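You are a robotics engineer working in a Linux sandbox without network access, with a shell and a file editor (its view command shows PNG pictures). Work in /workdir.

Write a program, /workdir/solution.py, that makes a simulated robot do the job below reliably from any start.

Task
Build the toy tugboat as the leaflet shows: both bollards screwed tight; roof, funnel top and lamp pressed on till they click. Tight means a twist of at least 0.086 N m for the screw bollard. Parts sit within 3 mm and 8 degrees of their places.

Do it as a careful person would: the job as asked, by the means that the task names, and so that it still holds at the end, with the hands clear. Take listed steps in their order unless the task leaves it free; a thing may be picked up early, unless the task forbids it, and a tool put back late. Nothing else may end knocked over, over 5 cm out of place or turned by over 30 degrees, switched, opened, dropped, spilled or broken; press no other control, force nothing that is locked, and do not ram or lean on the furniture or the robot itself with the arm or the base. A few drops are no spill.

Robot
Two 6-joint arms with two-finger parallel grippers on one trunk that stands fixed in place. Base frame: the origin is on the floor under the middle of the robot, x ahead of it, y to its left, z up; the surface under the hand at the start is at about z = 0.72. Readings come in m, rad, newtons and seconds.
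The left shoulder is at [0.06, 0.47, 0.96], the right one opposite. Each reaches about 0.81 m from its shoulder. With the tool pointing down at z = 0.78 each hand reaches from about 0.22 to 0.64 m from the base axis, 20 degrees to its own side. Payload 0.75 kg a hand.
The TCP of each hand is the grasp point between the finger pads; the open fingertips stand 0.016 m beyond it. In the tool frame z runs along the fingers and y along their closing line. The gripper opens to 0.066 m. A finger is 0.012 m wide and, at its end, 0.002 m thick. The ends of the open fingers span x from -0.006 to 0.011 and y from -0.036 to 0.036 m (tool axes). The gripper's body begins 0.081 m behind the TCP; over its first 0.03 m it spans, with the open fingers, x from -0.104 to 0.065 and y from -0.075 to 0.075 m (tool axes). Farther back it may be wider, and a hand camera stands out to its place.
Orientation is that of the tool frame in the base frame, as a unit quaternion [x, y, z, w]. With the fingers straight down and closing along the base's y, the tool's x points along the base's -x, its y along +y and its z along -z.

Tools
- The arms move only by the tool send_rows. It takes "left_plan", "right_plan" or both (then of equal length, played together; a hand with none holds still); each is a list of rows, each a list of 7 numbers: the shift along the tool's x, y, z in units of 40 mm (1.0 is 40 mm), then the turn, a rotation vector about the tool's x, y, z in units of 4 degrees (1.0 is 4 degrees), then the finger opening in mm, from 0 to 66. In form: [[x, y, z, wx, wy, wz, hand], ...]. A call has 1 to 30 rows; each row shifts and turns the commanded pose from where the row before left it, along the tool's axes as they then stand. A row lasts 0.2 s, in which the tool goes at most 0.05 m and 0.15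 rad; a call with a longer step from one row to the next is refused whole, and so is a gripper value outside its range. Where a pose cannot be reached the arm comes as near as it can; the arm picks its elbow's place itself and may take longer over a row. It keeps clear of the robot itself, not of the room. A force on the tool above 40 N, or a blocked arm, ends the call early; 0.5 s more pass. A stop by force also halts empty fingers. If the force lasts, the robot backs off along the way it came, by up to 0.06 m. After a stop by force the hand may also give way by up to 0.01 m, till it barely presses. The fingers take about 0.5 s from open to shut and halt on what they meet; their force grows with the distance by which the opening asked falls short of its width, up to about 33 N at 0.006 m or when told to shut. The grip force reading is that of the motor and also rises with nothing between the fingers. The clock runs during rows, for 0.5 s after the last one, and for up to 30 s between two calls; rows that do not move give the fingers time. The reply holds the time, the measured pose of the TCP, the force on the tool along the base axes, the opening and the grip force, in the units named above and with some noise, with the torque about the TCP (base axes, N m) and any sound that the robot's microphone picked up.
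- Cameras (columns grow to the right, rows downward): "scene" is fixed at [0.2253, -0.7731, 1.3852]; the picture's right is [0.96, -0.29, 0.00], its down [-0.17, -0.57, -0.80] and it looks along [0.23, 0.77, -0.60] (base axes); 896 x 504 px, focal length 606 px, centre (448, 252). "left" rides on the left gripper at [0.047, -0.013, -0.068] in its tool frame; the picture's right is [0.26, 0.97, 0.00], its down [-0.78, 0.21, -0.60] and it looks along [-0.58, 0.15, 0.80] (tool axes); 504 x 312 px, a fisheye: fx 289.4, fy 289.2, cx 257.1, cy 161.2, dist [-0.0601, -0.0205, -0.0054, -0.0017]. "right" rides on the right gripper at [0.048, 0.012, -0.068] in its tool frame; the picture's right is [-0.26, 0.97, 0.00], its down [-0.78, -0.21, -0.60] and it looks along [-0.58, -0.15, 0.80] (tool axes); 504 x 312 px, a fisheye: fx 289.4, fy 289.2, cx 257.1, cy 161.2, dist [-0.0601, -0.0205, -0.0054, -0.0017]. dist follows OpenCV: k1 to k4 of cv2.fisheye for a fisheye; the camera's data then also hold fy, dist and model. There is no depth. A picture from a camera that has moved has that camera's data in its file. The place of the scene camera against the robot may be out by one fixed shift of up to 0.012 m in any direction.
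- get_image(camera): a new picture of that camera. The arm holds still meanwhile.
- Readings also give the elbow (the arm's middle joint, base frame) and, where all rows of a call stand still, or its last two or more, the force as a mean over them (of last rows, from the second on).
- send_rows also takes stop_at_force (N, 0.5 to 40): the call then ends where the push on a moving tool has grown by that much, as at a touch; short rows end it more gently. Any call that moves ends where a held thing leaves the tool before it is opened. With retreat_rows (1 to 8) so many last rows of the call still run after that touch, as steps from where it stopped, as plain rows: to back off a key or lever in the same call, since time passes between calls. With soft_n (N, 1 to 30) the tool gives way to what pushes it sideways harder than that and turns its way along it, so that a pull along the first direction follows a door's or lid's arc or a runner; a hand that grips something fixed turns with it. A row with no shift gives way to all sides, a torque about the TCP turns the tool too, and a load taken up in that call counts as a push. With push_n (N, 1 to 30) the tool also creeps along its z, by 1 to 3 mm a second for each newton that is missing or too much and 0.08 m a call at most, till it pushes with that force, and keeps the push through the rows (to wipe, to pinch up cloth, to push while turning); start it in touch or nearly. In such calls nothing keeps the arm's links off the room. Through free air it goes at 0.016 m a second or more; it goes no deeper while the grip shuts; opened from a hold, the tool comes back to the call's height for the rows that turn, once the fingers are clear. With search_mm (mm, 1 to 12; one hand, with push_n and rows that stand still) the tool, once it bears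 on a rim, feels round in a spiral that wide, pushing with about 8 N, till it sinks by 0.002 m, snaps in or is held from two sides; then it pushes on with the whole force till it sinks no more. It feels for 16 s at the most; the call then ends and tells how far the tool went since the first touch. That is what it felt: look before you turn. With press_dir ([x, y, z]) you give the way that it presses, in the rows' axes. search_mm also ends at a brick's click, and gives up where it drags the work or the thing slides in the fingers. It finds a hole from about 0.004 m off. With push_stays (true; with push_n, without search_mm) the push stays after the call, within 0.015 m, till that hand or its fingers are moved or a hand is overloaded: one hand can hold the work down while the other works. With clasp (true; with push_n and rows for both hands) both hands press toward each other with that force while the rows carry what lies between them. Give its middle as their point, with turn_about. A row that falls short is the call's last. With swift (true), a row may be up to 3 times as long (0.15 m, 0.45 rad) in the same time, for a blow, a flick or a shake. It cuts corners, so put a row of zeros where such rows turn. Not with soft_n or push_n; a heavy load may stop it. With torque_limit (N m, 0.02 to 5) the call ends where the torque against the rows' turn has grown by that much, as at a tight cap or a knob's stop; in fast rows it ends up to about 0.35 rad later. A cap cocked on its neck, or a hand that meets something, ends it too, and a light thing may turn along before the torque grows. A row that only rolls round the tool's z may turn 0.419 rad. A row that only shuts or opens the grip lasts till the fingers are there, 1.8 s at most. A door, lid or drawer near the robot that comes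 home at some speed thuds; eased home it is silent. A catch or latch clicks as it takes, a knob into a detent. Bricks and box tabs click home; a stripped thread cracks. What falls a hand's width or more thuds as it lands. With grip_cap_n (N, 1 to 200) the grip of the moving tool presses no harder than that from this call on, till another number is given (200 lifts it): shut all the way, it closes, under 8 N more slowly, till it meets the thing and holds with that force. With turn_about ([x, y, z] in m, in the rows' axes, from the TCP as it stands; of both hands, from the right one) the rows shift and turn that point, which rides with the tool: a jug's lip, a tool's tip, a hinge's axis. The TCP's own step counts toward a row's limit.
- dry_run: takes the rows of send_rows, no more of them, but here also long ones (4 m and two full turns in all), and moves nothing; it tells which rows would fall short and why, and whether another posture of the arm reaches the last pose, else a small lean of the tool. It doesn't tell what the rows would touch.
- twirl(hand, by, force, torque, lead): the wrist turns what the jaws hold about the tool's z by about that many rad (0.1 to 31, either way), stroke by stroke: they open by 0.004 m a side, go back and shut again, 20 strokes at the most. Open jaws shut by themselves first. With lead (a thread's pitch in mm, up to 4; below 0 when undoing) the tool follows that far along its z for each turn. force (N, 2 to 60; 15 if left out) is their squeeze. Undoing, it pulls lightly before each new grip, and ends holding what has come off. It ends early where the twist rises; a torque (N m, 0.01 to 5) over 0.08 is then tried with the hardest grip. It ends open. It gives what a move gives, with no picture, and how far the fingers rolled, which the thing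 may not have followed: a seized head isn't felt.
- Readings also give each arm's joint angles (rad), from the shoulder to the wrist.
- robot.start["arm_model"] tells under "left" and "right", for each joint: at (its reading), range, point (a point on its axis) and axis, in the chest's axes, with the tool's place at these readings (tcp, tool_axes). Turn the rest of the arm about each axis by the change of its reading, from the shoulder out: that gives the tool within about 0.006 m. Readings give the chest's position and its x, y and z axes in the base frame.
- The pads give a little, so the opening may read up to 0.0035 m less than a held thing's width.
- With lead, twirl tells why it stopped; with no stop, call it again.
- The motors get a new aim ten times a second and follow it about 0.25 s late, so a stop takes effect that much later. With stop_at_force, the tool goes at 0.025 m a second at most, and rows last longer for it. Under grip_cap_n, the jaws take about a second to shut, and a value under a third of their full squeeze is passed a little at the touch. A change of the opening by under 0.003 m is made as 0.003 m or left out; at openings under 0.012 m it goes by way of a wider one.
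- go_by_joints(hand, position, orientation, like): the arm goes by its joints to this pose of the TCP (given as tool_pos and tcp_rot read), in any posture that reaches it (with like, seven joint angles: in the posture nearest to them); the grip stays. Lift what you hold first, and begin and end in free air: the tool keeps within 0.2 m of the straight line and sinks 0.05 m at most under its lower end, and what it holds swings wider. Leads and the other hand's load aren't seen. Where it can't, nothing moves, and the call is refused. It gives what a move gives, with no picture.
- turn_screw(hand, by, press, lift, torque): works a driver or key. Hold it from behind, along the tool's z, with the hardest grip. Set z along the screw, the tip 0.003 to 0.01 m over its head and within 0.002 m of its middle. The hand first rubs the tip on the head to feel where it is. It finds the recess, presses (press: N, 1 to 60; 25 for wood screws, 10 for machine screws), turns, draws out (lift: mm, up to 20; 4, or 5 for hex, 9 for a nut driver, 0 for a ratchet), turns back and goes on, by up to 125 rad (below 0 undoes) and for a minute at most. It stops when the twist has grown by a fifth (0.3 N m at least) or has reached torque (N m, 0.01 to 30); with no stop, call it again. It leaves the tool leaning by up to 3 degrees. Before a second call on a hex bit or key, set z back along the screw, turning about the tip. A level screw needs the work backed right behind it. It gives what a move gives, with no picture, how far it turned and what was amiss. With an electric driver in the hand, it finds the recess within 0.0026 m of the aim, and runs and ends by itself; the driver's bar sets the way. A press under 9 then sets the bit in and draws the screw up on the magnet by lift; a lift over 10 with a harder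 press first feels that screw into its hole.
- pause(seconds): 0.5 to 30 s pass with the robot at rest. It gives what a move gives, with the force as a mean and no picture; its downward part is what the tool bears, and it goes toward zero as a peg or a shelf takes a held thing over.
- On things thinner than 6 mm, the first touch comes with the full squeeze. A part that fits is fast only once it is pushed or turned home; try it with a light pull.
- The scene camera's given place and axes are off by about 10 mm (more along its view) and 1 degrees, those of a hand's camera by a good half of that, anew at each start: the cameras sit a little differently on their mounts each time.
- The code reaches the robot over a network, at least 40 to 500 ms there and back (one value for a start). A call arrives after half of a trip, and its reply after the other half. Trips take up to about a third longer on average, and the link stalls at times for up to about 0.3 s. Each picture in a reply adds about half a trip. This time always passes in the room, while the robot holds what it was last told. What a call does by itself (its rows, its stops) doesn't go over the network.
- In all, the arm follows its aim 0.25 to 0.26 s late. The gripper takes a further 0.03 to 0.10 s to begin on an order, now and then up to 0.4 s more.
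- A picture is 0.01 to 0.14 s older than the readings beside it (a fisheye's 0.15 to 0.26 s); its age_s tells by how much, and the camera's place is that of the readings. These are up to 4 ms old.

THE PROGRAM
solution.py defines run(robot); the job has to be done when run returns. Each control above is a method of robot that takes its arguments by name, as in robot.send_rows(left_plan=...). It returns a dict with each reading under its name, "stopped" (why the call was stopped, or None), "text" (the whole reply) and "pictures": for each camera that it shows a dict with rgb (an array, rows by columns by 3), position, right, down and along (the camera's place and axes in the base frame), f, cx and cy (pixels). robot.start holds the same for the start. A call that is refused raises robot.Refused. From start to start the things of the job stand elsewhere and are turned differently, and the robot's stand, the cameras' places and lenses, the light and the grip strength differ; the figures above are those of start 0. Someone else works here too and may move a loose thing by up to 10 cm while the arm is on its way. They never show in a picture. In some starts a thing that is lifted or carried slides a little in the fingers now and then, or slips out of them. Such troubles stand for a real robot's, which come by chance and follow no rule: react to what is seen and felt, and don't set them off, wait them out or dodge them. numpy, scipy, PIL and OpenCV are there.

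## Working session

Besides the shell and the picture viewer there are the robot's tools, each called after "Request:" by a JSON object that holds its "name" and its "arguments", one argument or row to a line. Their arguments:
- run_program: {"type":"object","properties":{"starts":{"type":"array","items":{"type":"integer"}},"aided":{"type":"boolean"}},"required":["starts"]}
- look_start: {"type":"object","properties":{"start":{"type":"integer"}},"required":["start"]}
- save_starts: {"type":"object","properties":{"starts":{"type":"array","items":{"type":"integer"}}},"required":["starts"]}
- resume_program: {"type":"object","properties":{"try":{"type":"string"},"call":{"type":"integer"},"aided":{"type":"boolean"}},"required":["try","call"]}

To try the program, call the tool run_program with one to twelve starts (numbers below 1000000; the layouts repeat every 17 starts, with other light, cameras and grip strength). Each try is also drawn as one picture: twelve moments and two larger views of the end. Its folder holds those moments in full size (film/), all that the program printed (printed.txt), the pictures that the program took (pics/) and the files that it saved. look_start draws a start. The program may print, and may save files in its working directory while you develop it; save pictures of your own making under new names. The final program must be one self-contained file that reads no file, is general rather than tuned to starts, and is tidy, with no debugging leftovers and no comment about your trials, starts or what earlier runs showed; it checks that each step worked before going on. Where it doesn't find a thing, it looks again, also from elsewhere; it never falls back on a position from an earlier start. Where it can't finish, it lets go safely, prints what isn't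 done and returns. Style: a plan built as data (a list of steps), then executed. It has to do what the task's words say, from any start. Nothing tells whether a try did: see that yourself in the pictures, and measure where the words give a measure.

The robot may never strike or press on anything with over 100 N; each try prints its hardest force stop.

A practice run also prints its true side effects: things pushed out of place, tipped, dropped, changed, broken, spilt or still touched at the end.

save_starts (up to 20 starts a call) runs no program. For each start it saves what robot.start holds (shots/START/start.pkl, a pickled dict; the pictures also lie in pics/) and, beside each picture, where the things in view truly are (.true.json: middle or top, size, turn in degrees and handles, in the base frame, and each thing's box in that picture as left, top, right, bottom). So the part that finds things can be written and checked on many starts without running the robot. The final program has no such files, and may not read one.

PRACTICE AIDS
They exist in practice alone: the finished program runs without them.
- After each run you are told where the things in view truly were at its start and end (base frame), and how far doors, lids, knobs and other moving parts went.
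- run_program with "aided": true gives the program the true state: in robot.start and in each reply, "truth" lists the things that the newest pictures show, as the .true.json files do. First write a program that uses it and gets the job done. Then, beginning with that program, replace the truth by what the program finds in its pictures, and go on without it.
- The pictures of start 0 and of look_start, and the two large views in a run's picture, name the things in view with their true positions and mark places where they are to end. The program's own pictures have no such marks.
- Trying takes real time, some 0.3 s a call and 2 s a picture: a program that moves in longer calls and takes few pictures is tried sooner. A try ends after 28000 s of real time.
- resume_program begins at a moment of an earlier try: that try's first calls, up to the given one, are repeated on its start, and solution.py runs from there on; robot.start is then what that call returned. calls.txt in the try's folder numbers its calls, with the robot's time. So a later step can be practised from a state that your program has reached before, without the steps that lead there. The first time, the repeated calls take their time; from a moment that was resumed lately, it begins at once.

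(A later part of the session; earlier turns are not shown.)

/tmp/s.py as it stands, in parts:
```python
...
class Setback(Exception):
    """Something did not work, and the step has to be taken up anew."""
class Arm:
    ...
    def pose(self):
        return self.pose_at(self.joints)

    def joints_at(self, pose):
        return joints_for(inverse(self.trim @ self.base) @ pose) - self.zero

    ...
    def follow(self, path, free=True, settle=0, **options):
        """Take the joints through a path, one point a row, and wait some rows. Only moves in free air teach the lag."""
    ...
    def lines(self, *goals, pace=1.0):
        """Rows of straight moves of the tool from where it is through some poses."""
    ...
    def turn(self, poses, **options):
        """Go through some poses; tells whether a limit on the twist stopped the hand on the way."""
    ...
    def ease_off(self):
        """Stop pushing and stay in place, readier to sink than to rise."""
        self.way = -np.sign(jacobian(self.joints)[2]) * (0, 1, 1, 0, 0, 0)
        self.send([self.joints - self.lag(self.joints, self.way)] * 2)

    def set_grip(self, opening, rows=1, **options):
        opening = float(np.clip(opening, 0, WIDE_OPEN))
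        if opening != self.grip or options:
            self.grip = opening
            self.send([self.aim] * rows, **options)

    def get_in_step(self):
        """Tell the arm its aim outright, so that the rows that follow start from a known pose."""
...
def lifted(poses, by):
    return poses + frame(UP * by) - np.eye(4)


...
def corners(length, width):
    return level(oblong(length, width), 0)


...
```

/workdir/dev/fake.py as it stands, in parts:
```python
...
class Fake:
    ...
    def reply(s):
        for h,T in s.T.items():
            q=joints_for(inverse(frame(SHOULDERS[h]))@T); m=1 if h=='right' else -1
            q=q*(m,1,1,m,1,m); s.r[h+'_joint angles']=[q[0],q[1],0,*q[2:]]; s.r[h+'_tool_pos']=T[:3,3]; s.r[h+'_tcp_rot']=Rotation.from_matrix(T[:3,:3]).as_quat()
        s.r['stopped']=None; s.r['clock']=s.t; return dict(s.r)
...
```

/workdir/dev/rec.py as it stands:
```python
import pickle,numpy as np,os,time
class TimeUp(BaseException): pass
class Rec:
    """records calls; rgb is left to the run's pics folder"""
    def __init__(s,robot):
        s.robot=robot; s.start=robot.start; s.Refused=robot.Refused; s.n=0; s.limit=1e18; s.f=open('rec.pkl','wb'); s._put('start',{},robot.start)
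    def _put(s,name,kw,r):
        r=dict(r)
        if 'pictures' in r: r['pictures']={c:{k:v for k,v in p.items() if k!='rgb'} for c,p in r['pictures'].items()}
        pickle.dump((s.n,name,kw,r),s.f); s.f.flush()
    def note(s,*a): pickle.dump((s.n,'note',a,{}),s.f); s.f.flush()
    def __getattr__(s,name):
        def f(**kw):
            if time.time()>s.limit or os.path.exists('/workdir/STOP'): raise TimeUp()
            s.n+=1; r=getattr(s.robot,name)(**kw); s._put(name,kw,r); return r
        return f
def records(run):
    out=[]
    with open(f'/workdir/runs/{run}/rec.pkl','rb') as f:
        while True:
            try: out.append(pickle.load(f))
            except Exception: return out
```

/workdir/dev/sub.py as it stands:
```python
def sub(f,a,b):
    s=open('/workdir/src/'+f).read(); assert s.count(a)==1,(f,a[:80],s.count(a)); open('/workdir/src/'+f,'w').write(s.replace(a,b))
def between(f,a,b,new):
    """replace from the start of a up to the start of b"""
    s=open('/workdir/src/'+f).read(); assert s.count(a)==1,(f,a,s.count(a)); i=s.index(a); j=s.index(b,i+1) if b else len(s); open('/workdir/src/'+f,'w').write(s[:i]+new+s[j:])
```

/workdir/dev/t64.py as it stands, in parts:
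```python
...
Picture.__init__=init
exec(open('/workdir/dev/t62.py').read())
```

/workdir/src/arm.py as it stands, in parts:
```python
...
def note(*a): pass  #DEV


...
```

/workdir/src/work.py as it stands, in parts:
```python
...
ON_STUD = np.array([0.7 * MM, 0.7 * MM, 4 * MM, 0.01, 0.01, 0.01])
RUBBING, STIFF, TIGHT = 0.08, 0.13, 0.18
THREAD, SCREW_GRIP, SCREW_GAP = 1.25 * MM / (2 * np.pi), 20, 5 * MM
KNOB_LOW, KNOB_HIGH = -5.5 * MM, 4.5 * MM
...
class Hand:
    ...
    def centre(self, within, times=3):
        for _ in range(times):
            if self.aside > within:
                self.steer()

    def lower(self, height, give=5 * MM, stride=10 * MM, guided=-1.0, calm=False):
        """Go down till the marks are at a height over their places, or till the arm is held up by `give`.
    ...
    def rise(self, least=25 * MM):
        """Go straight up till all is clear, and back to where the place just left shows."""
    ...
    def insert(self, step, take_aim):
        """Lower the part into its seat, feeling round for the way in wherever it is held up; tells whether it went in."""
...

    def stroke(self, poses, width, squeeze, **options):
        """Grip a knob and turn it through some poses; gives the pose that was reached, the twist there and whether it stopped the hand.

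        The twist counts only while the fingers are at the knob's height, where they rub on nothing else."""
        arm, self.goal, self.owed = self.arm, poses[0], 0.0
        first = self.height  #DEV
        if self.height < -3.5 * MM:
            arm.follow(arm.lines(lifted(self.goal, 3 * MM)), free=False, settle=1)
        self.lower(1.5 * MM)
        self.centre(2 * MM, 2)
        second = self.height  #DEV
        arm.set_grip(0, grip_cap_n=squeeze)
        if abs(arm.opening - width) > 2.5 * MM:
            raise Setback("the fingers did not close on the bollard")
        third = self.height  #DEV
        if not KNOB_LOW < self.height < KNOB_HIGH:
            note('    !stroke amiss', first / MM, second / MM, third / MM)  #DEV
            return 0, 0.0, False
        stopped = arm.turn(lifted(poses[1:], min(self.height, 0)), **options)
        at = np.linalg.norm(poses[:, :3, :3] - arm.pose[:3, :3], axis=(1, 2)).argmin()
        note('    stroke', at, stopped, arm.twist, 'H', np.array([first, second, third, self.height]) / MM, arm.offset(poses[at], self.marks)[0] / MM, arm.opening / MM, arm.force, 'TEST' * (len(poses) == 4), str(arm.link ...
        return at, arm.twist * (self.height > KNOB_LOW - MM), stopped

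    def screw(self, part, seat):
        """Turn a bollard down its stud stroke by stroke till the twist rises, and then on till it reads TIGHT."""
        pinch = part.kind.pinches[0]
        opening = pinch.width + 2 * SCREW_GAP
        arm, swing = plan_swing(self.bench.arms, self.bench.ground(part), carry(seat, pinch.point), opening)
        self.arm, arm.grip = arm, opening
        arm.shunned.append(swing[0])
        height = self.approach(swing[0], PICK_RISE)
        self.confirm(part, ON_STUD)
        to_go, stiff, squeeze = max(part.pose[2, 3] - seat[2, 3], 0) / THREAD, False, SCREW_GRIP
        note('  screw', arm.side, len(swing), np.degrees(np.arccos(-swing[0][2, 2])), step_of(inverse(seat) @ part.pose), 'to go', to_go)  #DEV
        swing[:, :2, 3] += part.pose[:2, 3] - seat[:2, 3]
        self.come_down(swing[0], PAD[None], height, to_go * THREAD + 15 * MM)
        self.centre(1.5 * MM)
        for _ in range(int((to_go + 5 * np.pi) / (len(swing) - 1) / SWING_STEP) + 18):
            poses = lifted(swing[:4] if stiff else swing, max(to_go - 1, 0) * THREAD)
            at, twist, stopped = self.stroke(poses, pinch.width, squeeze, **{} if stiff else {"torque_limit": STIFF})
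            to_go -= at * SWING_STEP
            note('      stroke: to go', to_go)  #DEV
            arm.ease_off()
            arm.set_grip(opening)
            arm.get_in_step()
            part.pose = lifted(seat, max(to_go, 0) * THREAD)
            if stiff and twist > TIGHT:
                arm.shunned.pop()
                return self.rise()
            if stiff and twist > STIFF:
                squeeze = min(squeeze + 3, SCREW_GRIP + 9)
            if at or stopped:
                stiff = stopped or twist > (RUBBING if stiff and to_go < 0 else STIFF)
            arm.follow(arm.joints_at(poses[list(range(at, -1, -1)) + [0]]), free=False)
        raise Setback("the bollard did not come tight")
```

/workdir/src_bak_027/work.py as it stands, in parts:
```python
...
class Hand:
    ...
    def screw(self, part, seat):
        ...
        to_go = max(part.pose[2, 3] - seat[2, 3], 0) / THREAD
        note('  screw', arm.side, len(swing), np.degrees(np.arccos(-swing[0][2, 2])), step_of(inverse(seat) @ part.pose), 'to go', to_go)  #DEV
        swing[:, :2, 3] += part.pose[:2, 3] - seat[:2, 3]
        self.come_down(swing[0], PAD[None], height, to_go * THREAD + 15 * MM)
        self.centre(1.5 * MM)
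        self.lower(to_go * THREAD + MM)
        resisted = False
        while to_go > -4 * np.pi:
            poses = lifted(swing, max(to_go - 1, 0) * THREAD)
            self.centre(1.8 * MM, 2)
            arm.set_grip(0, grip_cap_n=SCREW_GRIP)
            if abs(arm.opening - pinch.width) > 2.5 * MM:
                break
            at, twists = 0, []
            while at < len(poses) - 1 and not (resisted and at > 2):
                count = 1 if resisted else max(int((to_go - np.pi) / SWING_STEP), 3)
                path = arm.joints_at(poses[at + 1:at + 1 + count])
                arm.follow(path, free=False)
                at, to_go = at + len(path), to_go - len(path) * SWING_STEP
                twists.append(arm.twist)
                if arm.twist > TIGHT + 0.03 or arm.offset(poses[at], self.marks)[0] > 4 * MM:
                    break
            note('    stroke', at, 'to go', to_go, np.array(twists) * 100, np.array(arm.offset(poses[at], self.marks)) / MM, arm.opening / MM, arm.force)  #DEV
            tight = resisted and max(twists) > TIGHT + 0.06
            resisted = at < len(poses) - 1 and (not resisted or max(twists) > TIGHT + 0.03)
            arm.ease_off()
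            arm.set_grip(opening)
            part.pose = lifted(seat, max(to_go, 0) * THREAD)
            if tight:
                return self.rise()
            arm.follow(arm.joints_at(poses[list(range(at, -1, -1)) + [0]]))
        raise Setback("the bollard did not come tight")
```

```bash
cd /workdir; cat > /tmp/e2.py <<'EOF'
import sys; sys.path.insert(0,'/workdir/dev')
from sub import *
between('work.py','    def stroke(self','    def screw(self','''    def wring(self, poses, width, squeeze, stiff):
        """Grip a knob and turn it through some poses; gives the pose that was reached and the twist that was felt.

        A stiff knob is turned in short legs, as the twist comes and goes while the pads slide over its corners.
        The twist counts only while the fingers are at the knob's height, where they rub on nothing else."""
        arm, twist, self.goal, self.owed = self.arm, 0.0, poses[0], 0.0
        first = self.height  #DEV
        if self.height < -3.5 * MM:
            arm.follow(arm.lines(lifted(self.goal, 3 * MM)), free=False, settle=1)
        self.lower(1.5 * MM)
        self.centre(2 * MM, 2)
        second = self.height  #DEV
        arm.set_grip(0, grip_cap_n=squeeze)
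        if abs(arm.opening - width) > 2.5 * MM:
            raise Setback("the fingers did not close on the bollard")
        third = self.height  #DEV
        path = lifted(poses[1:], min(self.height, 0))
        for leg in np.split(path[:7], range(3, len(path[:7]))) if stiff else [path]:
            if twist > TIGHT or not KNOB_LOW < self.height < KNOB_HIGH:
                break
            stopped = arm.turn(leg, **{} if stiff else {"torque_limit": STIFF})
            twist = max(twist, (TIGHT if stopped else arm.twist) * (self.height > KNOB_LOW - MM))
            note('      stroke leg', len(leg), stopped, arm.twist, self.height / MM, arm.opening / MM, str(arm.link.reply.get('heard')))  #DEV
        note('    stroke', 'TEST' * bool(stiff), twist, 'H', np.array([first, second, third, self.height]) / MM)  #DEV
        return np.linalg.norm(poses[:, :3, :3] - arm.pose[:3, :3], axis=(1, 2)).argmin(), twist

''')
between('work.py','            poses = lifted(swing[:4] if stiff','        raise Setback("the bollard did not come tight")','''            poses = lifted(swing, max(to_go - 1, 0) * THREAD)
            at, twist = self.wring(poses, pinch.width, squeeze, stiff)
            to_go -= at * SWING_STEP
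            note('      stroke: to go', to_go)  #DEV
            arm.ease_off()
            arm.set_grip(opening)
            arm.get_in_step()
            part.pose = lifted(seat, max(to_go, 0) * THREAD)
            if stiff and twist > TIGHT:
                arm.shunned.pop()
                return self.rise()
            if stiff and twist > STIFF:
                squeeze = min(squeeze + 3, SCREW_GRIP + 9)
            stiff = twist > STIFF
            arm.follow(arm.joints_at(poses[list(range(at, -1, -1)) + [0]]), free=False)
''')
sub('work.py','RUBBING, STIFF, TIGHT = 0.08, 0.13, 0.18','STIFF, TIGHT = 0.13, 0.18')
EOF
python3 /tmp/e2.py; sed -n '/def wring/,$p' src/work.py; for s in 104:1048 322:1028 322:1170 344:888 344:942; do r=${s%:*}; n=${s#*:}; echo "=== $s"; awk -v n=$n '$1>n-75 && $1<=n' runs/041_start$r/log.txt | grep -v "in hand" | cut -c1-150 | tail -62 | grep -v "steer" ; done
```

```text
    def wring(self, poses, width, squeeze, stiff):
        """Grip a knob and turn it through some poses; gives the pose that was reached and the twist that was felt.

        A stiff knob is turned in short legs, as the twist comes and goes while the pads slide over its corners.
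        The twist counts only while the fingers are at the knob's height, where they rub on nothing else."""
        arm, twist, self.goal, self.owed = self.arm, 0.0, poses[0], 0.0
        first = self.height  #DEV
        if self.height < -3.5 * MM:
            arm.follow(arm.lines(lifted(self.goal, 3 * MM)), free=False, settle=1)
        self.lower(1.5 * MM)
        self.centre(2 * MM, 2)
        second = self.height  #DEV
        arm.set_grip(0, grip_cap_n=squeeze)
        if abs(arm.opening - width) > 2.5 * MM:
            raise Setback("the fingers did not close on the bollard")
        third = self.height  #DEV
        path = lifted(poses[1:], min(self.height, 0))
        for leg in np.split(path[:7], range(3, len(path[:7]))) if stiff else [path]:
            if twist > TIGHT or not KNOB_LOW < self.height < KNOB_HIGH:
                break
            stopped = arm.turn(leg, **{} if stiff else {"torque_limit": STIFF})
            twist = max(twist, (TIGHT if stopped else arm.twist) * (self.height > KNOB_LOW - MM))
            note('      stroke leg', len(leg), stopped, arm.twist, self.height / MM, arm.opening / MM, str(arm.link.reply.get('heard')))  #DEV
        note('    stroke', 'TEST' * bool(stiff), twist, 'H', np.array([first, second, third, self.height]) / MM)  #DEV
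        return np.linalg.norm(poses[:, :3, :3] - arm.pose[:3, :3], axis=(1, 2)).argmin(), twist

    def screw(self, part, seat):
        """Turn a bollard down its stud stroke by stroke till the twist rises, and then on till it reads TIGHT."""
        pinch = part.kind.pinches[0]
        opening = pinch.width + 2 * SCREW_GAP
        arm, swing = plan_swing(self.bench.arms, self.bench.ground(part), carry(seat, pinch.point), opening)
        self.arm, arm.grip = arm, opening
        arm.shunned.append(swing[0])
        height = self.approach(swing[0], PICK_RISE)
        self.confirm(part, ON_STUD)
        to_go, stiff, squeeze = max(part.pose[2, 3] - seat[2, 3], 0) / THREAD, False, SCREW_GRIP
        note('  screw', arm.side, len(swing), np.degrees(np.arccos(-swing[0][2, 2])), step_of(inverse(seat) @ part.pose), 'to go', to_go)  #DEV
        swing[:, :2, 3] += part.pose[:2, 3] - seat[:2, 3]
        self.come_down(swing[0], PAD[None], height, to_go * THREAD + 15 * MM)
        self.centre(1.5 * MM)
        for _ in range(int((to_go + 5 * np.pi) / (len(swing) - 1) / SWING_STEP) + 18):
            poses = lifted(swing, max(to_go - 1, 0) * THREAD)
            at, twist = self.wring(poses, pinch.width, squeeze, stiff)
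            to_go -= at * SWING_STEP
            note('      stroke: to go', to_go)  #DEV
            arm.ease_off()
            arm.set_grip(opening)
            arm.get_in_step()
            part.pose = lifted(seat, max(to_go, 0) * THREAD)
            if stiff and twist > TIGHT:
                arm.shunned.pop()
                return self.rise()
            if stiff and twist > STIFF:
                squeeze = min(squeeze + 3, SCREW_GRIP + 9)
            stiff = twist > STIFF
            arm.follow(arm.joints_at(poses[list(range(at, -1, -1)) + [0]]), free=False)
        raise Setback("the bollard did not come tight")
=== 104:1048
 986   put False 6.49 1.25
 989     slid? 0.11 1.22
 989   look 0.82 trim [-0.4 -0.5 0.1 0.6 0.2 -0.2] host [-0.1 -0.0 0.1 -0.0 -0.0 0.0]/boat/[1.9 0.6 -0.7] o0989
 998   put False 6.41 1.31
1001     slid? 0.10 0.93
1001   look 0.93 trim [-0.2 -0.3 0.1 0.5 0.2 -0.2] host [-0.0 0.0 0.1 -0.1 -0.0 0.0]/boat/[1.9 0.7 -0.7] o1001
1010   put False 6.01 1.17
1013     slid? 0.19 1.46
1013   look 0.89 trim [-0.2 -0.3 0.1 0.5 0.1 -0.2] host [0.0 0.0 -0.0 -0.0 0.0 0.0]/boat/[1.8 0.8 -0.7] o1013
1021   press 8 4.08 1.02 [-1.5 -2.0 9.1] {}
1022   press 13 -20.39 4.78 [-1.4 -1.1 2.5] {}
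1022   put False -20.39 4.78
1025     slid? 0.20 2.98
1025   look 0.66 trim [-0.0 -0.2 0.1 0.5 0.2 -0.2] host [0.0 -0.0 -0.0 -0.0 0.0 0.0]/boat/[1.9 1.0 -0.6] o1025
1037   press 8 0.60 3.17 [-0.3 -0.5 8.5] {}
1038   press 13 0.33 4.62 [-0.7 -1.4 13.4] {}
1039   press 18 0.18 4.79 [-0.7 -1.1 17.2] {}
1040   press 24 -20.36 3.81 [0.6 2.4 11.9] {}
1040   put False -20.36 3.81
1042   opened 26.50 26.40 [-1.0 -1.5 -7.0]
1044   sits? [23.5 26.1 19.1] 0.92 4.17 0.26 None/boat/[2.1 0.7 -0.7] o1044
1048   sits? [17.9 21.7 11.4] 1.07 3.88 0.23 None/boat/[1.5 0.7 -0.5] o1048
1048 !! setback lamp the lamp does not sit in its place
=== 322:1028
 970   put False 6.25 2.16
 973     slid? 0.01 0.71
 973   look 0.50 trim [1.2 0.2 1.1 -0.0 0.2 -0.3] host [-0.0 -0.0 0.0 -0.0 -0.0 0.0]/boat/[-0.7 -0.1 -0.8] o0973
 982   put False 6.12 2.20
 985     slid? 0.04 2.06
 985   look 0.51 trim [1.0 0.3 1.1 -0.0 0.2 -0.3] host [0.0 -0.0 -0.0 0.0 0.0 -0.0]/boat/[-0.4 -0.1 -0.8] o0985
 990   put False 5.99 2.16
 993     slid? 0.01 0.81
 993   look 0.57 trim [1.2 0.3 1.2 -0.0 0.2 -0.3] host [0.0 -0.0 -0.1 0.0 0.0 -0.0]/boat/[-0.4 -0.3 -0.9] o0993
1003   put False 5.84 2.12
1006     slid? 0.08 1.00
1006   look 0.51 trim [1.3 0.3 1.2 -0.0 0.2 -0.3] host [0.0 0.0 -0.0 0.0 -0.1 -0.0]/boat/[-0.4 -0.1 -0.9] o1006
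1017   put False 5.47 2.38
1020     slid? 0.01 0.73
1020   look 0.57 trim [1.3 0.3 1.3 0.0 0.2 -0.4] host [0.0 -0.0 -0.1 0.0 0.0 0.0]/boat/[-0.5 -0.3 -1.0] o1020
1028   put False 5.76 1.19
1028 !! setback lamp the lamp did not go in
=== 322:1170
1111   look 0.90 trim [0.4 1.2 -0.4 -0.1 -0.1 0.0] host [-0.0 0.0 0.0 0.0 -0.1 -0.0]/boat/[-1.0 1.8 0.3] o1111
1117   put False 7.36 2.27
1120     slid? 0.02 0.34
1120   look 0.83 trim [0.3 1.2 -0.3 -0.1 -0.2 0.0] host [0.0 -0.1 -0.0 0.0 0.0 0.0]/boat/[-1.1 1.8 0.3] o1120
1124   put False 7.17 0.86
1127     slid? 0.02 0.24
1127   look 0.89 trim [0.4 1.2 -0.3 -0.1 -0.1 0.0] host [-0.0 -0.0 0.0 0.1 -0.1 0.0]/boat/[-1.2 1.9 0.2] o1127
1136   put False 7.05 1.59
1139     slid? 0.02 0.30
1139   look 0.79 trim [0.3 1.2 -0.4 -0.1 -0.2 -0.0] host [0.1 0.2 0.0 -0.1 0.0 0.0]/boat/[-1.1 2.0 0.3] o1139
1148   put False 7.57 2.95
1151     slid? 0.00 0.10
1151   look 0.83 trim [0.3 1.3 -0.4 -0.2 -0.1 0.0] host [-0.0 -0.0 0.0 -0.0 -0.1 0.0]/boat/[-1.2 2.0 0.3] o1151
1160   put False 7.33 3.14
1163     slid? 0.01 0.23
1163   look 0.91 trim [0.1 1.2 -0.5 -0.1 -0.2 0.0] host [0.0 -0.1 -0.0 -0.0 0.0 0.0]/boat/[-1.2 1.9 0.3] o1163
1170   put False 7.53 2.00
1170 !! setback lamp the lamp did not go in
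=== 344:888
 828   gripped 12.90 14.00 0.87 0.61
 829   look 1.00 trim [1.1 0.1 -0.0 -0.0 0.1 -0.0] host None/boat/[0.8 0.1 0.8] o0829
 830   low route 18 [45.4 45.4 45.4 52.8 95.3 140.2 185.0 228.2 232.4]
 833     slid? 0.08 0.76
 833   look 0.86 trim [0.4 0.1 0.4 0.4 0.2 -0.0] host [0.2 -0.2 0.0 -0.0 -0.0 0.0]/boat/[0.8 -0.3 0.9] o0833
 835     slid? 0.05 0.48
 835   look 0.85 trim [0.5 0.1 0.7 0.4 0.2 0.0] host [0.1 -0.0 -0.0 -0.0 0.0 0.0]/boat/[0.5 -0.4 0.9] o0835
 844     slid? 0.05 0.40
 844   look 0.82 trim [0.5 0.1 0.7 0.4 0.2 0.0] host [0.2 -0.2 0.0 -0.0 -0.0 -0.0]/boat/[0.2 -0.3 0.9] o0844
 856   put True -1.65 0.07
 858   opened 29.60 29.90 [-0.0 0.1 -0.7]
 860   sits? [102.3 102.6 99.6 95.3] 1.39 0.48 1.06 None/boat/[0.1 0.0 1.0] o0860
 860 time pennant 1558 real 2669 cpu 78
 860 == saved pennant
 860 STEP lamp
 860 lamp right tilt -30.00 toll 2.95 
 864   look 0.98 trim [-0.2 -0.4 -0.6 0.1 -0.0 -0.1] part 1.35/100 [-0.0 1.9 -0.1 -1.1 -0.0 0.0] None/boat/[0.5 0.1 1.0] o0864
 869   gripped 13.30 14.40 0.60 0.87
 870   look 0.00 trim [-0.2 -0.5 -0.6 0.1 0.0 -0.1] host None/boat/[0.5 0.0 0.9] o0870
 871   low route 22 [46.9 46.9 46.9 52.4 80.0 107.3 133.9 160.1 186.9 215.7 234.3]
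 874     slid? 0.02 0.47
 874   look 0.70 trim [-0.5 0.3 0.6 -0.0 -0.1 0.0] host [-0.0 -0.0 0.1 0.0 -0.0 0.0]/boat/[1.0 0.1 1.1] o0874
 876     slid? 0.01 0.37
 876   look 0.77 trim [-0.5 0.2 0.8 0.0 -0.2 0.0] host [-0.1 -0.1 0.2 0.0 -0.1 -0.0]/boat/[1.6 0.1 1.2] o0876
 883   press 8 0.73 0.30 [0.8 0.4 9.6] {}
 884   press 13 0.52 0.24 [-1.7 -0.7 11.7] {}
 885   press 18 0.30 0.34 [0.6 -0.2 15.1] {}
 886   press 24 0.13 0.47 [1.4 2.1 18.2] {}
 887   press 30 -3.05 2.02 [1.8 0.7 19.6] {}
 888 !! setback lamp the right arm was stopped: stopped in row 4 (right hand): the held thing left the tool; the commanded pose is now the measured on
=== 344:942
 870   look 0.00 trim [-0.2 -0.5 -0.6 0.1 0.0 -0.1] host None/boat/[0.5 0.0 0.9] o0870
 871   low route 22 [46.9 46.9 46.9 52.4 80.0 107.3 133.9 160.1 186.9 215.7 234.3]
 874     slid? 0.02 0.47
 874   look 0.70 trim [-0.5 0.3 0.6 -0.0 -0.1 0.0] host [-0.0 -0.0 0.1 0.0 -0.0 0.0]/boat/[1.0 0.1 1.1] o0874
 876     slid? 0.01 0.37
 876   look 0.77 trim [-0.5 0.2 0.8 0.0 -0.2 0.0] host [-0.1 -0.1 0.2 0.0 -0.1 -0.0]/boat/[1.6 0.1 1.2] o0876
 883   press 8 0.73 0.30 [0.8 0.4 9.6] {}
 884   press 13 0.52 0.24 [-1.7 -0.7 11.7] {}
 885   press 18 0.30 0.34 [0.6 -0.2 15.1] {}
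 886   press 24 0.13 0.47 [1.4 2.1 18.2] {}
 887   press 30 -3.05 2.02 [1.8 0.7 19.6] {}
 888 !! setback lamp the right arm was stopped: stopped in row 4 (right hand): the held thing left the tool; the commanded pose is now the measured on
 891 STEP lamp
 895   sits? [125.6 120.2 122.4] 0.76 -0.90 0.75 None/boat/[0.7 0.9 1.2] o0895
 895 lamp left tilt 39.77 toll 2.30 
 900   look 0.94 trim [-0.3 -0.6 0.2 0.1 -0.0 0.0] part 1.30/123 [1.7 1.1 0.0 0.0 -0.0 -0.0] None/boat/[0.2 1.1 1.4] o0900
 905   gripped 13.30 14.40 1.72 -1.21
 906   look 0.94 trim [-0.1 -0.4 0.3 0.1 -0.0 0.0] host None/boat/[1.0 0.9 1.4] o0906
 907   low route 3 [235.8 237.9]
 910     slid? 0.01 0.51
 910   look 0.30 trim [-0.2 -0.1 -0.0 0.2 0.1 0.0] host [-0.1 0.0 -0.0 -0.0 -0.1 0.0]/boat/[1.1 0.4 1.3] o0910
 912     slid? -0.00 0.54
 912   look 0.09 trim [-0.2 -0.1 -0.1 0.2 0.0 0.0] host [-0.0 0.0 0.0 -0.0 -0.0 0.0]/boat/[1.3 0.3 1.3] o0912
 921   press 8 -1.15 1.26 [-1.7 1.1 8.9] {}
 922   press 13 -1.35 1.36 [2.5 -2.9 13.6] {}
 923   press 18 -1.56 1.42 [0.8 -0.7 17.2] {}
 924   press 24 -9.50 4.79 [-0.1 -0.3 18.2] {}
 924   put False -9.50 4.79
 927     slid? 0.04 7.80
 927   look 0.10 trim [-0.1 -0.1 0.0 0.2 0.0 -0.0] host [0.0 0.0 0.0 -0.1 0.0 0.0]/boat/[1.3 0.6 1.3] o0927
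 935   press 8 1.54 0.68 [-2.2 1.4 9.8] {}
 936   press 13 0.94 1.12 [-1.4 1.5 13.9] {}
 937   press 18 -0.79 4.53 [-2.7 3.1 17.1] {}
 938   press 24 -17.83 9.09 [-0.3 -0.5 15.4] {'heard': 'pop'}
 938   put False -17.83 9.09
 940   opened 30.00 30.30 [-0.5 1.0 -4.1]
 942   sits? [131.4 131.1 16.8] 1.25 0.38 0.43 None/boat/[1.6 0.7 1.1] o0942
 942 !! setback lamp the lamp did not click
```

```bash
cd /workdir/dev; cat > t81.py <<'EOF'
from harness import *
from rec import records
for run in sys.argv[1:]:
    print(run,[(n,r.get('heard')) for n,name,kw,r in records(run) if name!='note' and r.get('heard')])
EOF
python3 t81.py 041_start344 041_start104 041_start322; cd ..; awk '$1>=880' runs/041_start344/log.txt | grep -v "in hand\|slid\|  look" | cut -c1-170 | head -120
```

```text
041_start344 [(720, 'snap'), (777, 'snap'), (888, 'snap'), (938, 'pop'), (983, 'snap')]
041_start104 [(783, 'snap'), (844, 'snap'), (1042, 'thud'), (1121, 'snap')]
041_start322 [(758, 'snap'), (811, 'snap'), (1244, 'snap')]
 880     steer 6.00 0.00 [-1.3 0.2 1.5] 1.30 owed 0.00 F [-0.3 -0.4 1.7]
 881     steer 2.76 0.00 [-1.0 0.2 1.2] 1.05 owed 2.49 F [-3.3 -2.6 2.4]
 882     steer 1.50 0.00 [-0.2 0.9 1.2] 0.93 owed 3.99 F [-0.7 -1.2 2.6]
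 883   press 8 0.73 0.30 [0.8 0.4 9.6] {}
 884   press 13 0.52 0.24 [-1.7 -0.7 11.7] {}
 885   press 18 0.30 0.34 [0.6 -0.2 15.1] {}
 886   press 24 0.13 0.47 [1.4 2.1 18.2] {}
 887   press 30 -3.05 2.02 [1.8 0.7 19.6] {}
 888 !! setback lamp the right arm was stopped: stopped in row 4 (right hand): the held thing left the tool; the commanded pose is now the measured one
 891 STEP lamp
 895   sits? [125.6 120.2 122.4] 0.76 -0.90 0.75 None/boat/[0.7 0.9 1.2] o0895
 895 lamp left tilt 39.77 toll 2.30 
 902     steer 10.00 0.00 [-0.7 0.2 6.3] 0.77 owed 0.00 F [-0.1 -0.5 0.6]
 903     steer 5.26 0.00 [-1.4 1.0 -2.0] 1.75 owed 0.00 F [-3.6 3.1 -0.9]
 904     steer 0.00 0.00 [0.4 -0.3 -0.9] 0.53 owed 0.00 F [0.7 -0.9 0.3]
 905   gripped 13.30 14.40 1.72 -1.21
 907   low route 3 [235.8 237.9]
 913     steer 0.00 0.00 [-2.6 -0.3 12.4] 2.58 owed 0.00 F [-0.6 2.0 0.8]
 914     steer 0.00 0.00 [-0.2 -0.4 12.6] 0.45 owed 0.00 F [2.1 -1.4 1.9]
 915     steer 6.00 0.00 [0.1 -0.0 10.9] 0.11 owed 4.29 F [1.8 -1.8 0.9]
 916     steer 1.00 3.00 [-1.3 -0.6 6.5] 1.45 owed 0.00 F [-1.9 2.0 -0.2]
 917     steer 5.00 0.00 [0.4 -0.6 2.0] 0.69 owed 0.58 F [1.7 -0.3 0.9]
 918     steer 2.77 0.00 [-0.0 0.5 -0.6] 0.53 owed 0.15 F [-1.9 2.5 -0.6]
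 919     steer 1.50 0.00 [0.8 0.0 -0.5] 0.84 owed 1.65 F [-2.9 2.6 1.2]
 920     steer 1.50 0.00 [0.1 -2.3 -0.4] 2.29 owed 3.15 F [-0.1 0.1 1.6]
 921   press 8 -1.15 1.26 [-1.7 1.1 8.9] {}
 922   press 13 -1.35 1.36 [2.5 -2.9 13.6] {}
 923   press 18 -1.56 1.42 [0.8 -0.7 17.2] {}
 924   press 24 -9.50 4.79 [-0.1 -0.3 18.2] {}
 924   put False -9.50 4.79
 928     steer 0.00 0.00 [1.6 -0.1 19.3] 1.58 owed 0.00 F [1.9 -2.3 -0.4]
 929     steer 0.00 0.00 [-0.1 0.6 16.7] 0.63 owed 0.00 F [3.1 -2.0 0.4]
 930     steer 0.00 0.00 [-0.9 0.1 16.9] 0.89 owed 0.00 F [-1.1 0.0 -0.2]
 931     steer 0.00 0.00 [0.2 0.2 18.4] 0.28 owed 0.00 F [0.5 -1.0 -0.5]
 932     steer 6.00 0.00 [0.2 0.2 9.6] 0.28 owed 0.00 F [0.1 -0.3 1.4]
 933     steer 6.00 0.00 [-1.0 0.8 2.0] 1.24 owed 0.00 F [-2.3 2.5 0.4]
 934     steer 3.35 0.00 [1.1 -0.6 2.3] 1.26 owed 3.35 F [-4.1 4.7 3.6]
 935   press 8 1.54 0.68 [-2.2 1.4 9.8] {}
 936   press 13 0.94 1.12 [-1.4 1.5 13.9] {}
 937   press 18 -0.79 4.53 [-2.7 3.1 17.1] {}
 938   press 24 -17.83 9.09 [-0.3 -0.5 15.4] {'heard': 'pop'}
 938   put False -17.83 9.09
 940   opened 30.00 30.30 [-0.5 1.0 -4.1]
 942   sits? [131.4 131.1 16.8] 1.25 0.38 0.43 None/boat/[1.6 0.7 1.1] o0942
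 942 !! setback lamp the lamp did not click
 943 STEP lamp
 947   sits? [132.8 133.0 131.6] 0.71 1.63 1.50 None/boat/[1.8 0.4 0.5] o0947
 947 lamp right tilt 35.27 toll 2.16 
 954     steer 10.00 0.00 [-1.8 0.1 -0.6] 1.81 owed 0.00 F [0.9 1.5 1.2]
 955     steer 0.00 0.00 [-1.1 -0.8 -3.4] 1.38 owed 0.00 F [2.1 1.4 0.8]
 956   gripped 13.70 14.40 1.56 -3.59
 958   low route 3 [234.3 235.6]
 964     steer 6.00 0.00 [-1.1 -1.6 12.7] 1.92 owed 0.00 F [0.6 0.0 0.9]
 965     steer 6.00 0.00 [-1.5 -1.4 8.9] 2.09 owed 2.17 F [-2.5 -2.6 1.3]
 966     steer 3.83 0.00 [-1.4 -0.1 8.7] 1.40 owed 5.82 F [-3.0 -3.0 2.3]
 967     steer 1.00 3.00 [2.5 2.6 8.1] 3.61 owed 6.17 F [2.8 2.7 8.0]
 968     steer 1.00 4.00 [0.1 1.0 8.3] 0.98 owed 7.17 F [3.3 2.7 7.4]
 968   put False 8.34 0.98
 972     steer 0.00 0.00 [-1.5 -2.0 10.6] 2.49 owed 0.00 F [0.8 1.1 -1.0]
 973     steer 0.00 0.00 [1.2 -0.2 12.9] 1.21 owed 0.00 F [4.3 3.3 0.4]
 974     steer 0.00 0.00 [-0.6 -1.1 11.8] 1.22 owed 0.00 F [1.9 2.1 -0.2]
 975     steer 0.00 0.00 [0.6 -0.4 12.8] 0.74 owed 0.00 F [0.1 -0.4 -2.1]
 976     steer 0.00 0.00 [1.1 0.9 13.6] 1.43 owed 0.00 F [4.2 3.9 0.5]
 977     steer 6.00 0.00 [0.4 0.8 8.2] 0.84 owed 0.55 F [-2.1 -1.4 0.1]
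 978     steer 5.45 0.00 [-0.5 -0.2 1.9] 0.51 owed 0.00 F [-4.6 -3.3 0.9]
 979     steer 3.19 0.00 [1.9 1.5 1.9] 2.48 owed 3.19 F [-0.7 -0.9 2.6]
 980   press 8 0.90 0.25 [-2.3 -1.6 8.6] {}
 981   press 13 0.80 0.37 [-0.7 -1.2 12.4] {}
 982   press 18 0.68 0.77 [0.2 0.0 16.3] {}
 983   press 24 -2.68 3.53 [1.5 2.1 17.9] {'heard': 'snap'}
 983   put True -2.68 3.53
 985   opened 30.00 30.70 [0.8 0.6 1.5]
 987   sits? [116.2 56.3 117.2] 1.86 -1.03 0.43 None/boat/[0.4 0.8 0.9] o0987
 991   sits? [103.4 62.8 101.6] 0.58 0.72 1.78 None/boat/[1.2 0.5 0.8] o0991
 991 time lamp 1763 real 3116 cpu 86
 991 == saved lamp
 991 STEP paddle wheel
 991 paddle wheel left tilt 5.00 toll 0.29 
 998     steer 10.00 0.00 [-1.1 1.1 4.1] 1.61 owed 0.00 F [-0.6 0.6 0.5]
 999     steer 3.15 0.00 [-1.6 0.5 0.8] 1.80 owed 0.00 F [-4.0 0.7 0.4]
1000     steer 0.00 0.00 [-0.7 0.3 0.3] 0.89 owed 0.00 F [0.0 -0.2 0.1]
1001   gripped 43.70 45.20 1.31 -0.28
1003   low route 16 [78.4 78.4 78.4 100.3 107.3 113.6 111.9 111.9]
1009     steer 4.85 0.00 [0.2 1.0 26.8] 1.15 owed 0.00 F [2.5 -0.5 0.9]
1010     steer 0.00 0.00 [-1.5 2.5 26.3] 3.01 owed 0.00 F [-2.2 -0.4 -0.1]
1011     steer 5.00 0.00 [0.6 -0.9 23.9] 1.26 owed 2.51 F [0.1 -1.2 1.1]
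1012     steer 2.49 0.00 [-0.4 1.2 19.6] 1.43 owed 0.00 F [0.3 -0.4 1.3]
1013     steer 5.00 0.00 [-0.9 0.2 15.0] 0.98 owed 0.42 F [0.2 -0.5 -0.1]
1014     steer 4.58 0.00 [0.3 0.2 10.8] 0.37 owed 0.37 F [0.3 -0.7 1.1]
1015     steer 4.63 0.00 [0.4 -0.4 6.9] 0.56 owed 0.74 F [1.7 -1.2 1.1]
1016     steer 4.26 0.00 [-0.3 -0.7 2.8] 0.83 owed 0.16 F [0.9 -1.0 0.0]
1017     steer 4.84 0.00 [0.9 -0.2 0.2] 0.89 owed 2.41 F [-5.2 3.4 5.2]
1018     steer 1.50 0.00 [1.0 -0.3 -0.1] 1.03 owed 3.58 F [-3.5 1.5 8.7]
1018   put True -0.09 0.73
1020   opened 60.80 60.70 [-0.4 0.2 -1.1]
1022   sits? [92.1 76.1 91.6] 0.94 0.27 0.25 None/boat/[1.5 0.3 0.6] o1022
1022 time paddle wheel 1813 real 3209 cpu 89
1022 == saved paddle wheel
1038 inspect o1038 o1038 o1038 o1038
1038    aft ballast weight 0.00 0 [0.0 0.0 0.0]
1038    fore ballast weight 0.00 0 [0.0 0.0 0.0]
1038    deck 1.23 1239 [0.8 0.3 0.2]
1038    aft bollard 1.13 238 [0.8 0.4 0.2]
1038    fore bollard 1.12 196 [1.0 0.4 0.4]
1038    port barrel 1.09 275 [1.5 0.4 1.3]
1038    starboard barrel 1.15 313 [0.6 0.6 0.9]
1038    port life ring 0.89 175 [0.6 -0.0 0.5]
1038    starboard life ring 0.87 250 [0.5 0.2 0.5]
1038    cabin 1.21 1326 [0.8 0.5 1.7]
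1038    lower red funnel ring 1.25 194 [0.4 0.3 1.5]
1038    white funnel ring 1.18 184 [0.9 0.6 1.0]
1038    upper red funnel ring 1.35 129 [0.6 0.4 0.1]
1038    funnel top 1.21 583 [0.7 0.1 1.0]
1038    wheelhouse 1.09 602 [0.9 0.7 1.8]
1038    roof 1.21 792 [0.4 0.4 0.6]
1038    mast 1.27 81 [0.5 0.7 0.4]
1038    pennant 1.16 405 [2.0 -0.1 8.5]
1042   sits? [72.4 115.6 48.7 109.8] 3.93 0.11 18.27 None/boat/[1.7 0.7 0.4] o1042
1045   sits? [77.1 120.7 60.3 119.5] 3.89 0.14 18.87 None/boat/[1.8 0.6 0.2] o1045
1051     steer 10.00 0.00 [-1.0 1.1 7.6] 1.52 owed 0.00 F [-2.4 1.6 0.5]
```

```bash
cd /workdir; ls runs | sed 's/_.*//' | uniq -c | tr '\n' ' '; echo; df -h /workdir | tail -1; for d in runs/0[2-4]*; do [ -f $d/log.txt ] && awk -v d=$d '/STEP/{on=($0~/STEP lamp/)} on&&/ lamp (left|right)/{printf "\n%s %s t%s: ",substr(d,6),$3,$5} on&&/press /{printf "p%s(%.1f,%.1f)%s ",$3,$4,$5,($0~/snap/?"*":"")} on&&/put /{printf "[%s %.1f] ",substr($3,1,1),$4} on&&/!!/{printf "!!%s ",substr($0,20,40)}' $d/log.txt; done | cut -c1-330
```

```text
      1 002       1 003       1 004       1 005       1 006       2 007       2 008       1 010      10 011       1 012       1 013       1 014       1 015       1 016       1 017       1 018       1 019       1 020       1 021       1 022       8 023       6 024       8 025       8 026       8 027       6 028       8 029       1 030       9 031       3 032      10 033      10 034      10 035       1 037      10 041       6 042 
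/dev/vda        252G  7.0G   75G   9% /

029_start0 right t20.00: p8(4.7,1.2) p13(4.7,1.6) p18(4.1,2.2) p24(3.9,2.2) p30(3.1,2.3)* [T 3.1] 
029_start13 right t-30.00: 
029_start13 right t-35.00: p8(1.5,1.6)* [T 1.5] 
029_start14 right t30.00: p8(2.2,0.5) p13(1.4,0.8)* [T 1.4] 
029_start15 right t-40.00: p8(9.8,1.8) p13(9.6,1.6) p18(9.5,1.4) p24(9.3,1.3) p30(9.2,1.5) p37(9.0,1.4) p45(-51.3,24.7) [F -51.3] p8(1.2,2.2) p13(0.6,2.0) p18(0.7,2.5) p24(-0.0,3.5) p30(-0.4,4.4) p37(-51.6,23.2) [F -51.6] p8(-12.4,4.4) [F -12.4] !!p the lamp did not go in !!p the lamp is not where it was 
029_start15 right t-40.00: p8(1.9,1.8) p13(1.4,1.2) p18(0.4,1.0)* [T 0.4] 
029_start16 right t-35.00: p8(9.0,0.7) p13(8.7,1.6) p18(8.5,1.8) p24(8.3,1.8) p30(8.1,2.7) p37(-16.1,5.3) [F -16.1] !!p the lamp has slipped out !!p no lamp is to be seen !!p no lamp is to be seen !!mp lamp keeps going wrong 
029_start6 right t-35.00: p8(3.1,1.9) p13(3.0,2.3) p18(2.1,2.1)* [T 2.1] 
029_start7 right t-35.00: p8(3.4,1.1) p13(3.2,0.6) p18(2.0,0.5)* [T 2.0] 
031_start8 right t-0.00: 
031_start8 right t-35.00: [F 8.4] p8(1.0,1.6) p13(0.8,1.9) p18(0.4,1.9) p24(-0.8,0.6)* [T -0.8] 
033_start35 right t25.00: [F 6.9] [F 7.0] [F 6.9] [F 5.8] [F 7.2] [F 6.7] [F 10.7] [F 8.6] [F 7.8] [F 7.1] [F 7.0] !!p the lamp did not go in 
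033_start35 left t30.00: [F 7.6] [F 7.2] [F 6.7] p8(0.2,1.9) p13(0.1,1.1) p18(-0.1,2.7) p24(-1.5,5.7)* [T -1.5] 
033_start36 right t-30.00: [F 7.3] [F 6.9] [F 6.5] [F 6.0] [F 6.8] [F 6.7] [F 11.5] [F 6.3] [F 6.7] [F 6.4] [F 5.9] !!p the lamp did not go in 
033_start36 right t-35.00: [F 7.1] [F 11.4] [F 9.0] p8(0.6,1.8) p13(-0.2,1.1) p18(-0.4,0.7) p24(-1.9,0.7)* [T -1.9] 
033_start38 right t-20.00: p8(1.6,0.5) p13(1.2,0.4) p18(0.2,0.6)* [T 0.2] 
033_start39 right t-35.00: [F 7.6] [F 12.1] [F 7.2] p8(-0.4,1.4) p13(-0.6,1.7) p18(-1.1,1.8)* [T -1.1] 
033_start40 right t-35.00: [F 7.5] [F 6.3] [F 7.7] [F 8.0] [F 8.0] [F 8.0] p8(0.8,0.2) p13(0.7,1.3) p18(-0.3,1.7)* [T -0.3] 
033_start43 right t30.00: [F 6.8] [F 11.2] [F 6.9] [F 6.6] p8(-0.2,1.1) p13(-1.3,0.9)* [T -1.3] 
033_start49 right t-40.00: [F 8.4] [F 8.8] [F 8.1] [F 9.1] p8(1.5,1.4) p13(1.0,1.4) p18(0.8,1.6) p24(0.6,1.5) p30(-0.2,1.4)* [T -0.2] 
033_start50 right t-35.00: p8(1.0,0.4) p13(0.7,0.3) p18(0.4,0.3) p24(0.2,0.9) p30(-0.6,0.9)* [T -0.6] 
034_start17 right t20.00: !! 11 [508.4 -140.9 899.8] !!p injected drop 
034_start17 right t-40.00: 
034_start17 right t-35.00: p8(0.7,0.5) p13(0.9,0.8) p18(0.2,0.7) p24(-0.5,0.4)* [T -0.5] 
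034_start18 right t25.00: !! 1 [501.0 -9.9 968.2] !!p injected drop !!p no lamp is to be seen !!p no lamp is to be seen !!p no lamp is to be seen !!p no lamp is to be seen !!p no lamp is to be seen !!p no lamp is to be seen !!mp lamp keeps going wrong 
034_start20 right t35.00: !! 5 [514.1 -18.1 958.4] !!p injected drop 
034_start20 left t30.43: p8(0.4,1.2) p13(-0.8,2.4)* [T -0.8] 
034_start24 right t-20.00: !! 2 [488.5 -199.1 962.2] !!p injected drop 
034_start24 right t-45.00: [F 7.7] [F 7.5] [F 7.2] [F 7.2] [F 7.0] [F 7.2] [F 7.2] [F 7.1] [F 7.0] [F 6.6] p8(0.1,1.1) p13(-0.2,1.1) p18(-1.3,1.5)* [T -1.3] 
034_start27 right t20.00: !! 18 [470.1 -120.2 956.4] !!p injected drop 
034_start27 right t-10.00: 
034_start27 right t-40.00: p8(0.8,0.6) p13(-0.1,0.7)* [T -0.1] 
034_start28 right t-35.00: !! 2 [486.4 -141.6 967.7] !!p injected drop 
034_start28 left t10.00: 
034_start28 right t-35.00: p8(0.8,0.3) p13(-0.5,1.2)* [T -0.5] 
034_start29 right t40.00: [F 8.6] p8(1.6,1.5) p13(1.6,1.5) p18(0.8,2.0)* [T 0.8] 
034_start30 right t0.00: !! 9 [282.3 -89.7 770.5] !!p injected drop 
034_start30 left t40.00: p8(4.3,1.0) p13(4.2,1.0) p18(3.9,0.5) p24(3.4,0.8) p30(-12.7,4.0)* [T -12.7] 
034_start31 right t30.00: !! 4 [408.0 -334.3 781.5] !!p injected drop 
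034_start31 right t-35.00: p8(1.2,0.9) p13(1.0,1.3) p18(0.8,1.1) p24(-0.0,1.2)* [T -0.0] 
041_start104 right t-35.00: [F 7.0] [F 6.8] [F 6.6] [F 6.5] [F 6.5] [F 6.4] [F 6.0] p8(4.1,1.0) p13(-20.4,4.8) [F -20.4] p8(0.6,3.2) p13(0.3,4.6) p18(0.2,4.8) p24(-20.4,3.8) [F -20.4] !!p the lamp does not sit in its place 
041_start104 left t-55.00: p8(0.7,0.4) p13(0.6,2.5) p18(0.5,2.9) p24(-0.5,4.2) p30(-12.6,9.3)* [T -12.6] 
041_start107 right t-30.00: p8(1.4,1.4) p13(0.4,1.4)* [T 0.4] 
041_start305 right t-35.00: p8(0.1,0.1) p13(-0.8,0.7)* [T -0.8] 
041_start308 right t-35.00: p8(1.3,0.3) p13(0.9,0.3) p18(0.4,0.5) p24(-0.8,0.4)* [T -0.8] 
041_start309 right t35.00: p8(-1.9,0.7) p13(-2.2,1.1) p18(-2.7,0.7)* [T -2.7] 
041_start319 right t0.00: 
041_start319 right t-35.00: p8(0.5,0.8) p13(0.6,0.9) p18(-0.5,1.1)* [T -0.5] 
041_start322 right t-35.00: [F 7.2] [F 6.9] [F 6.7] [F 6.5] [F 6.4] [F 6.2] [F 6.1] [F 6.0] [F 5.8] [F 5.5] [F 5.8] !!p the lamp did not go in 
041_start322 right t35.00: [F 7.3] [F 7.2] [F 7.3] [F 7.1] [F 7.0] [F 7.4] [F 7.2] [F 7.0] [F 7.6] [F 7.3] [F 7.5] !!p the lamp did not go in 
041_start322 left t30.00: [F 7.3] [F 7.1] [F 7.2] p8(0.5,0.4) p13(0.0,0.8) p18(-0.9,1.5)* [T -0.9] 
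041_start327 right t-30.00: p8(1.0,1.2) p13(0.6,0.7) p18(0.6,0.6) p24(-0.8,0.5)* [T -0.8] 
041_start344 right t-30.00: p8(0.7,0.3) p13(0.5,0.2) p18(0.3,0.3) p24(0.1,0.5) p30(-3.0,2.0) !!p the right arm was stopped: stopped in  
041_start344 left t39.77: p8(-1.1,1.3) p13(-1.4,1.4) p18(-1.6,1.4) p24(-9.5,4.8) [F -9.5] p8(1.5,0.7) p13(0.9,1.1) p18(-0.8,4.5) p24(-17.8,9.1) [F -17.8] !!p the lamp did not click 
041_start344 right t35.27: [F 8.3] p8(0.9,0.2) p13(0.8,0.4) p18(0.7,0.8) p24(-2.7,3.5)* [T -2.7] 
041_start359 right t-35.00: [F 9.0] p8(1.5,0.7) p13(1.0,0.7) p18(0.8,0.9) p24(0.5,0.8) p30(-0.3,0.3)* [T -0.3] 
```

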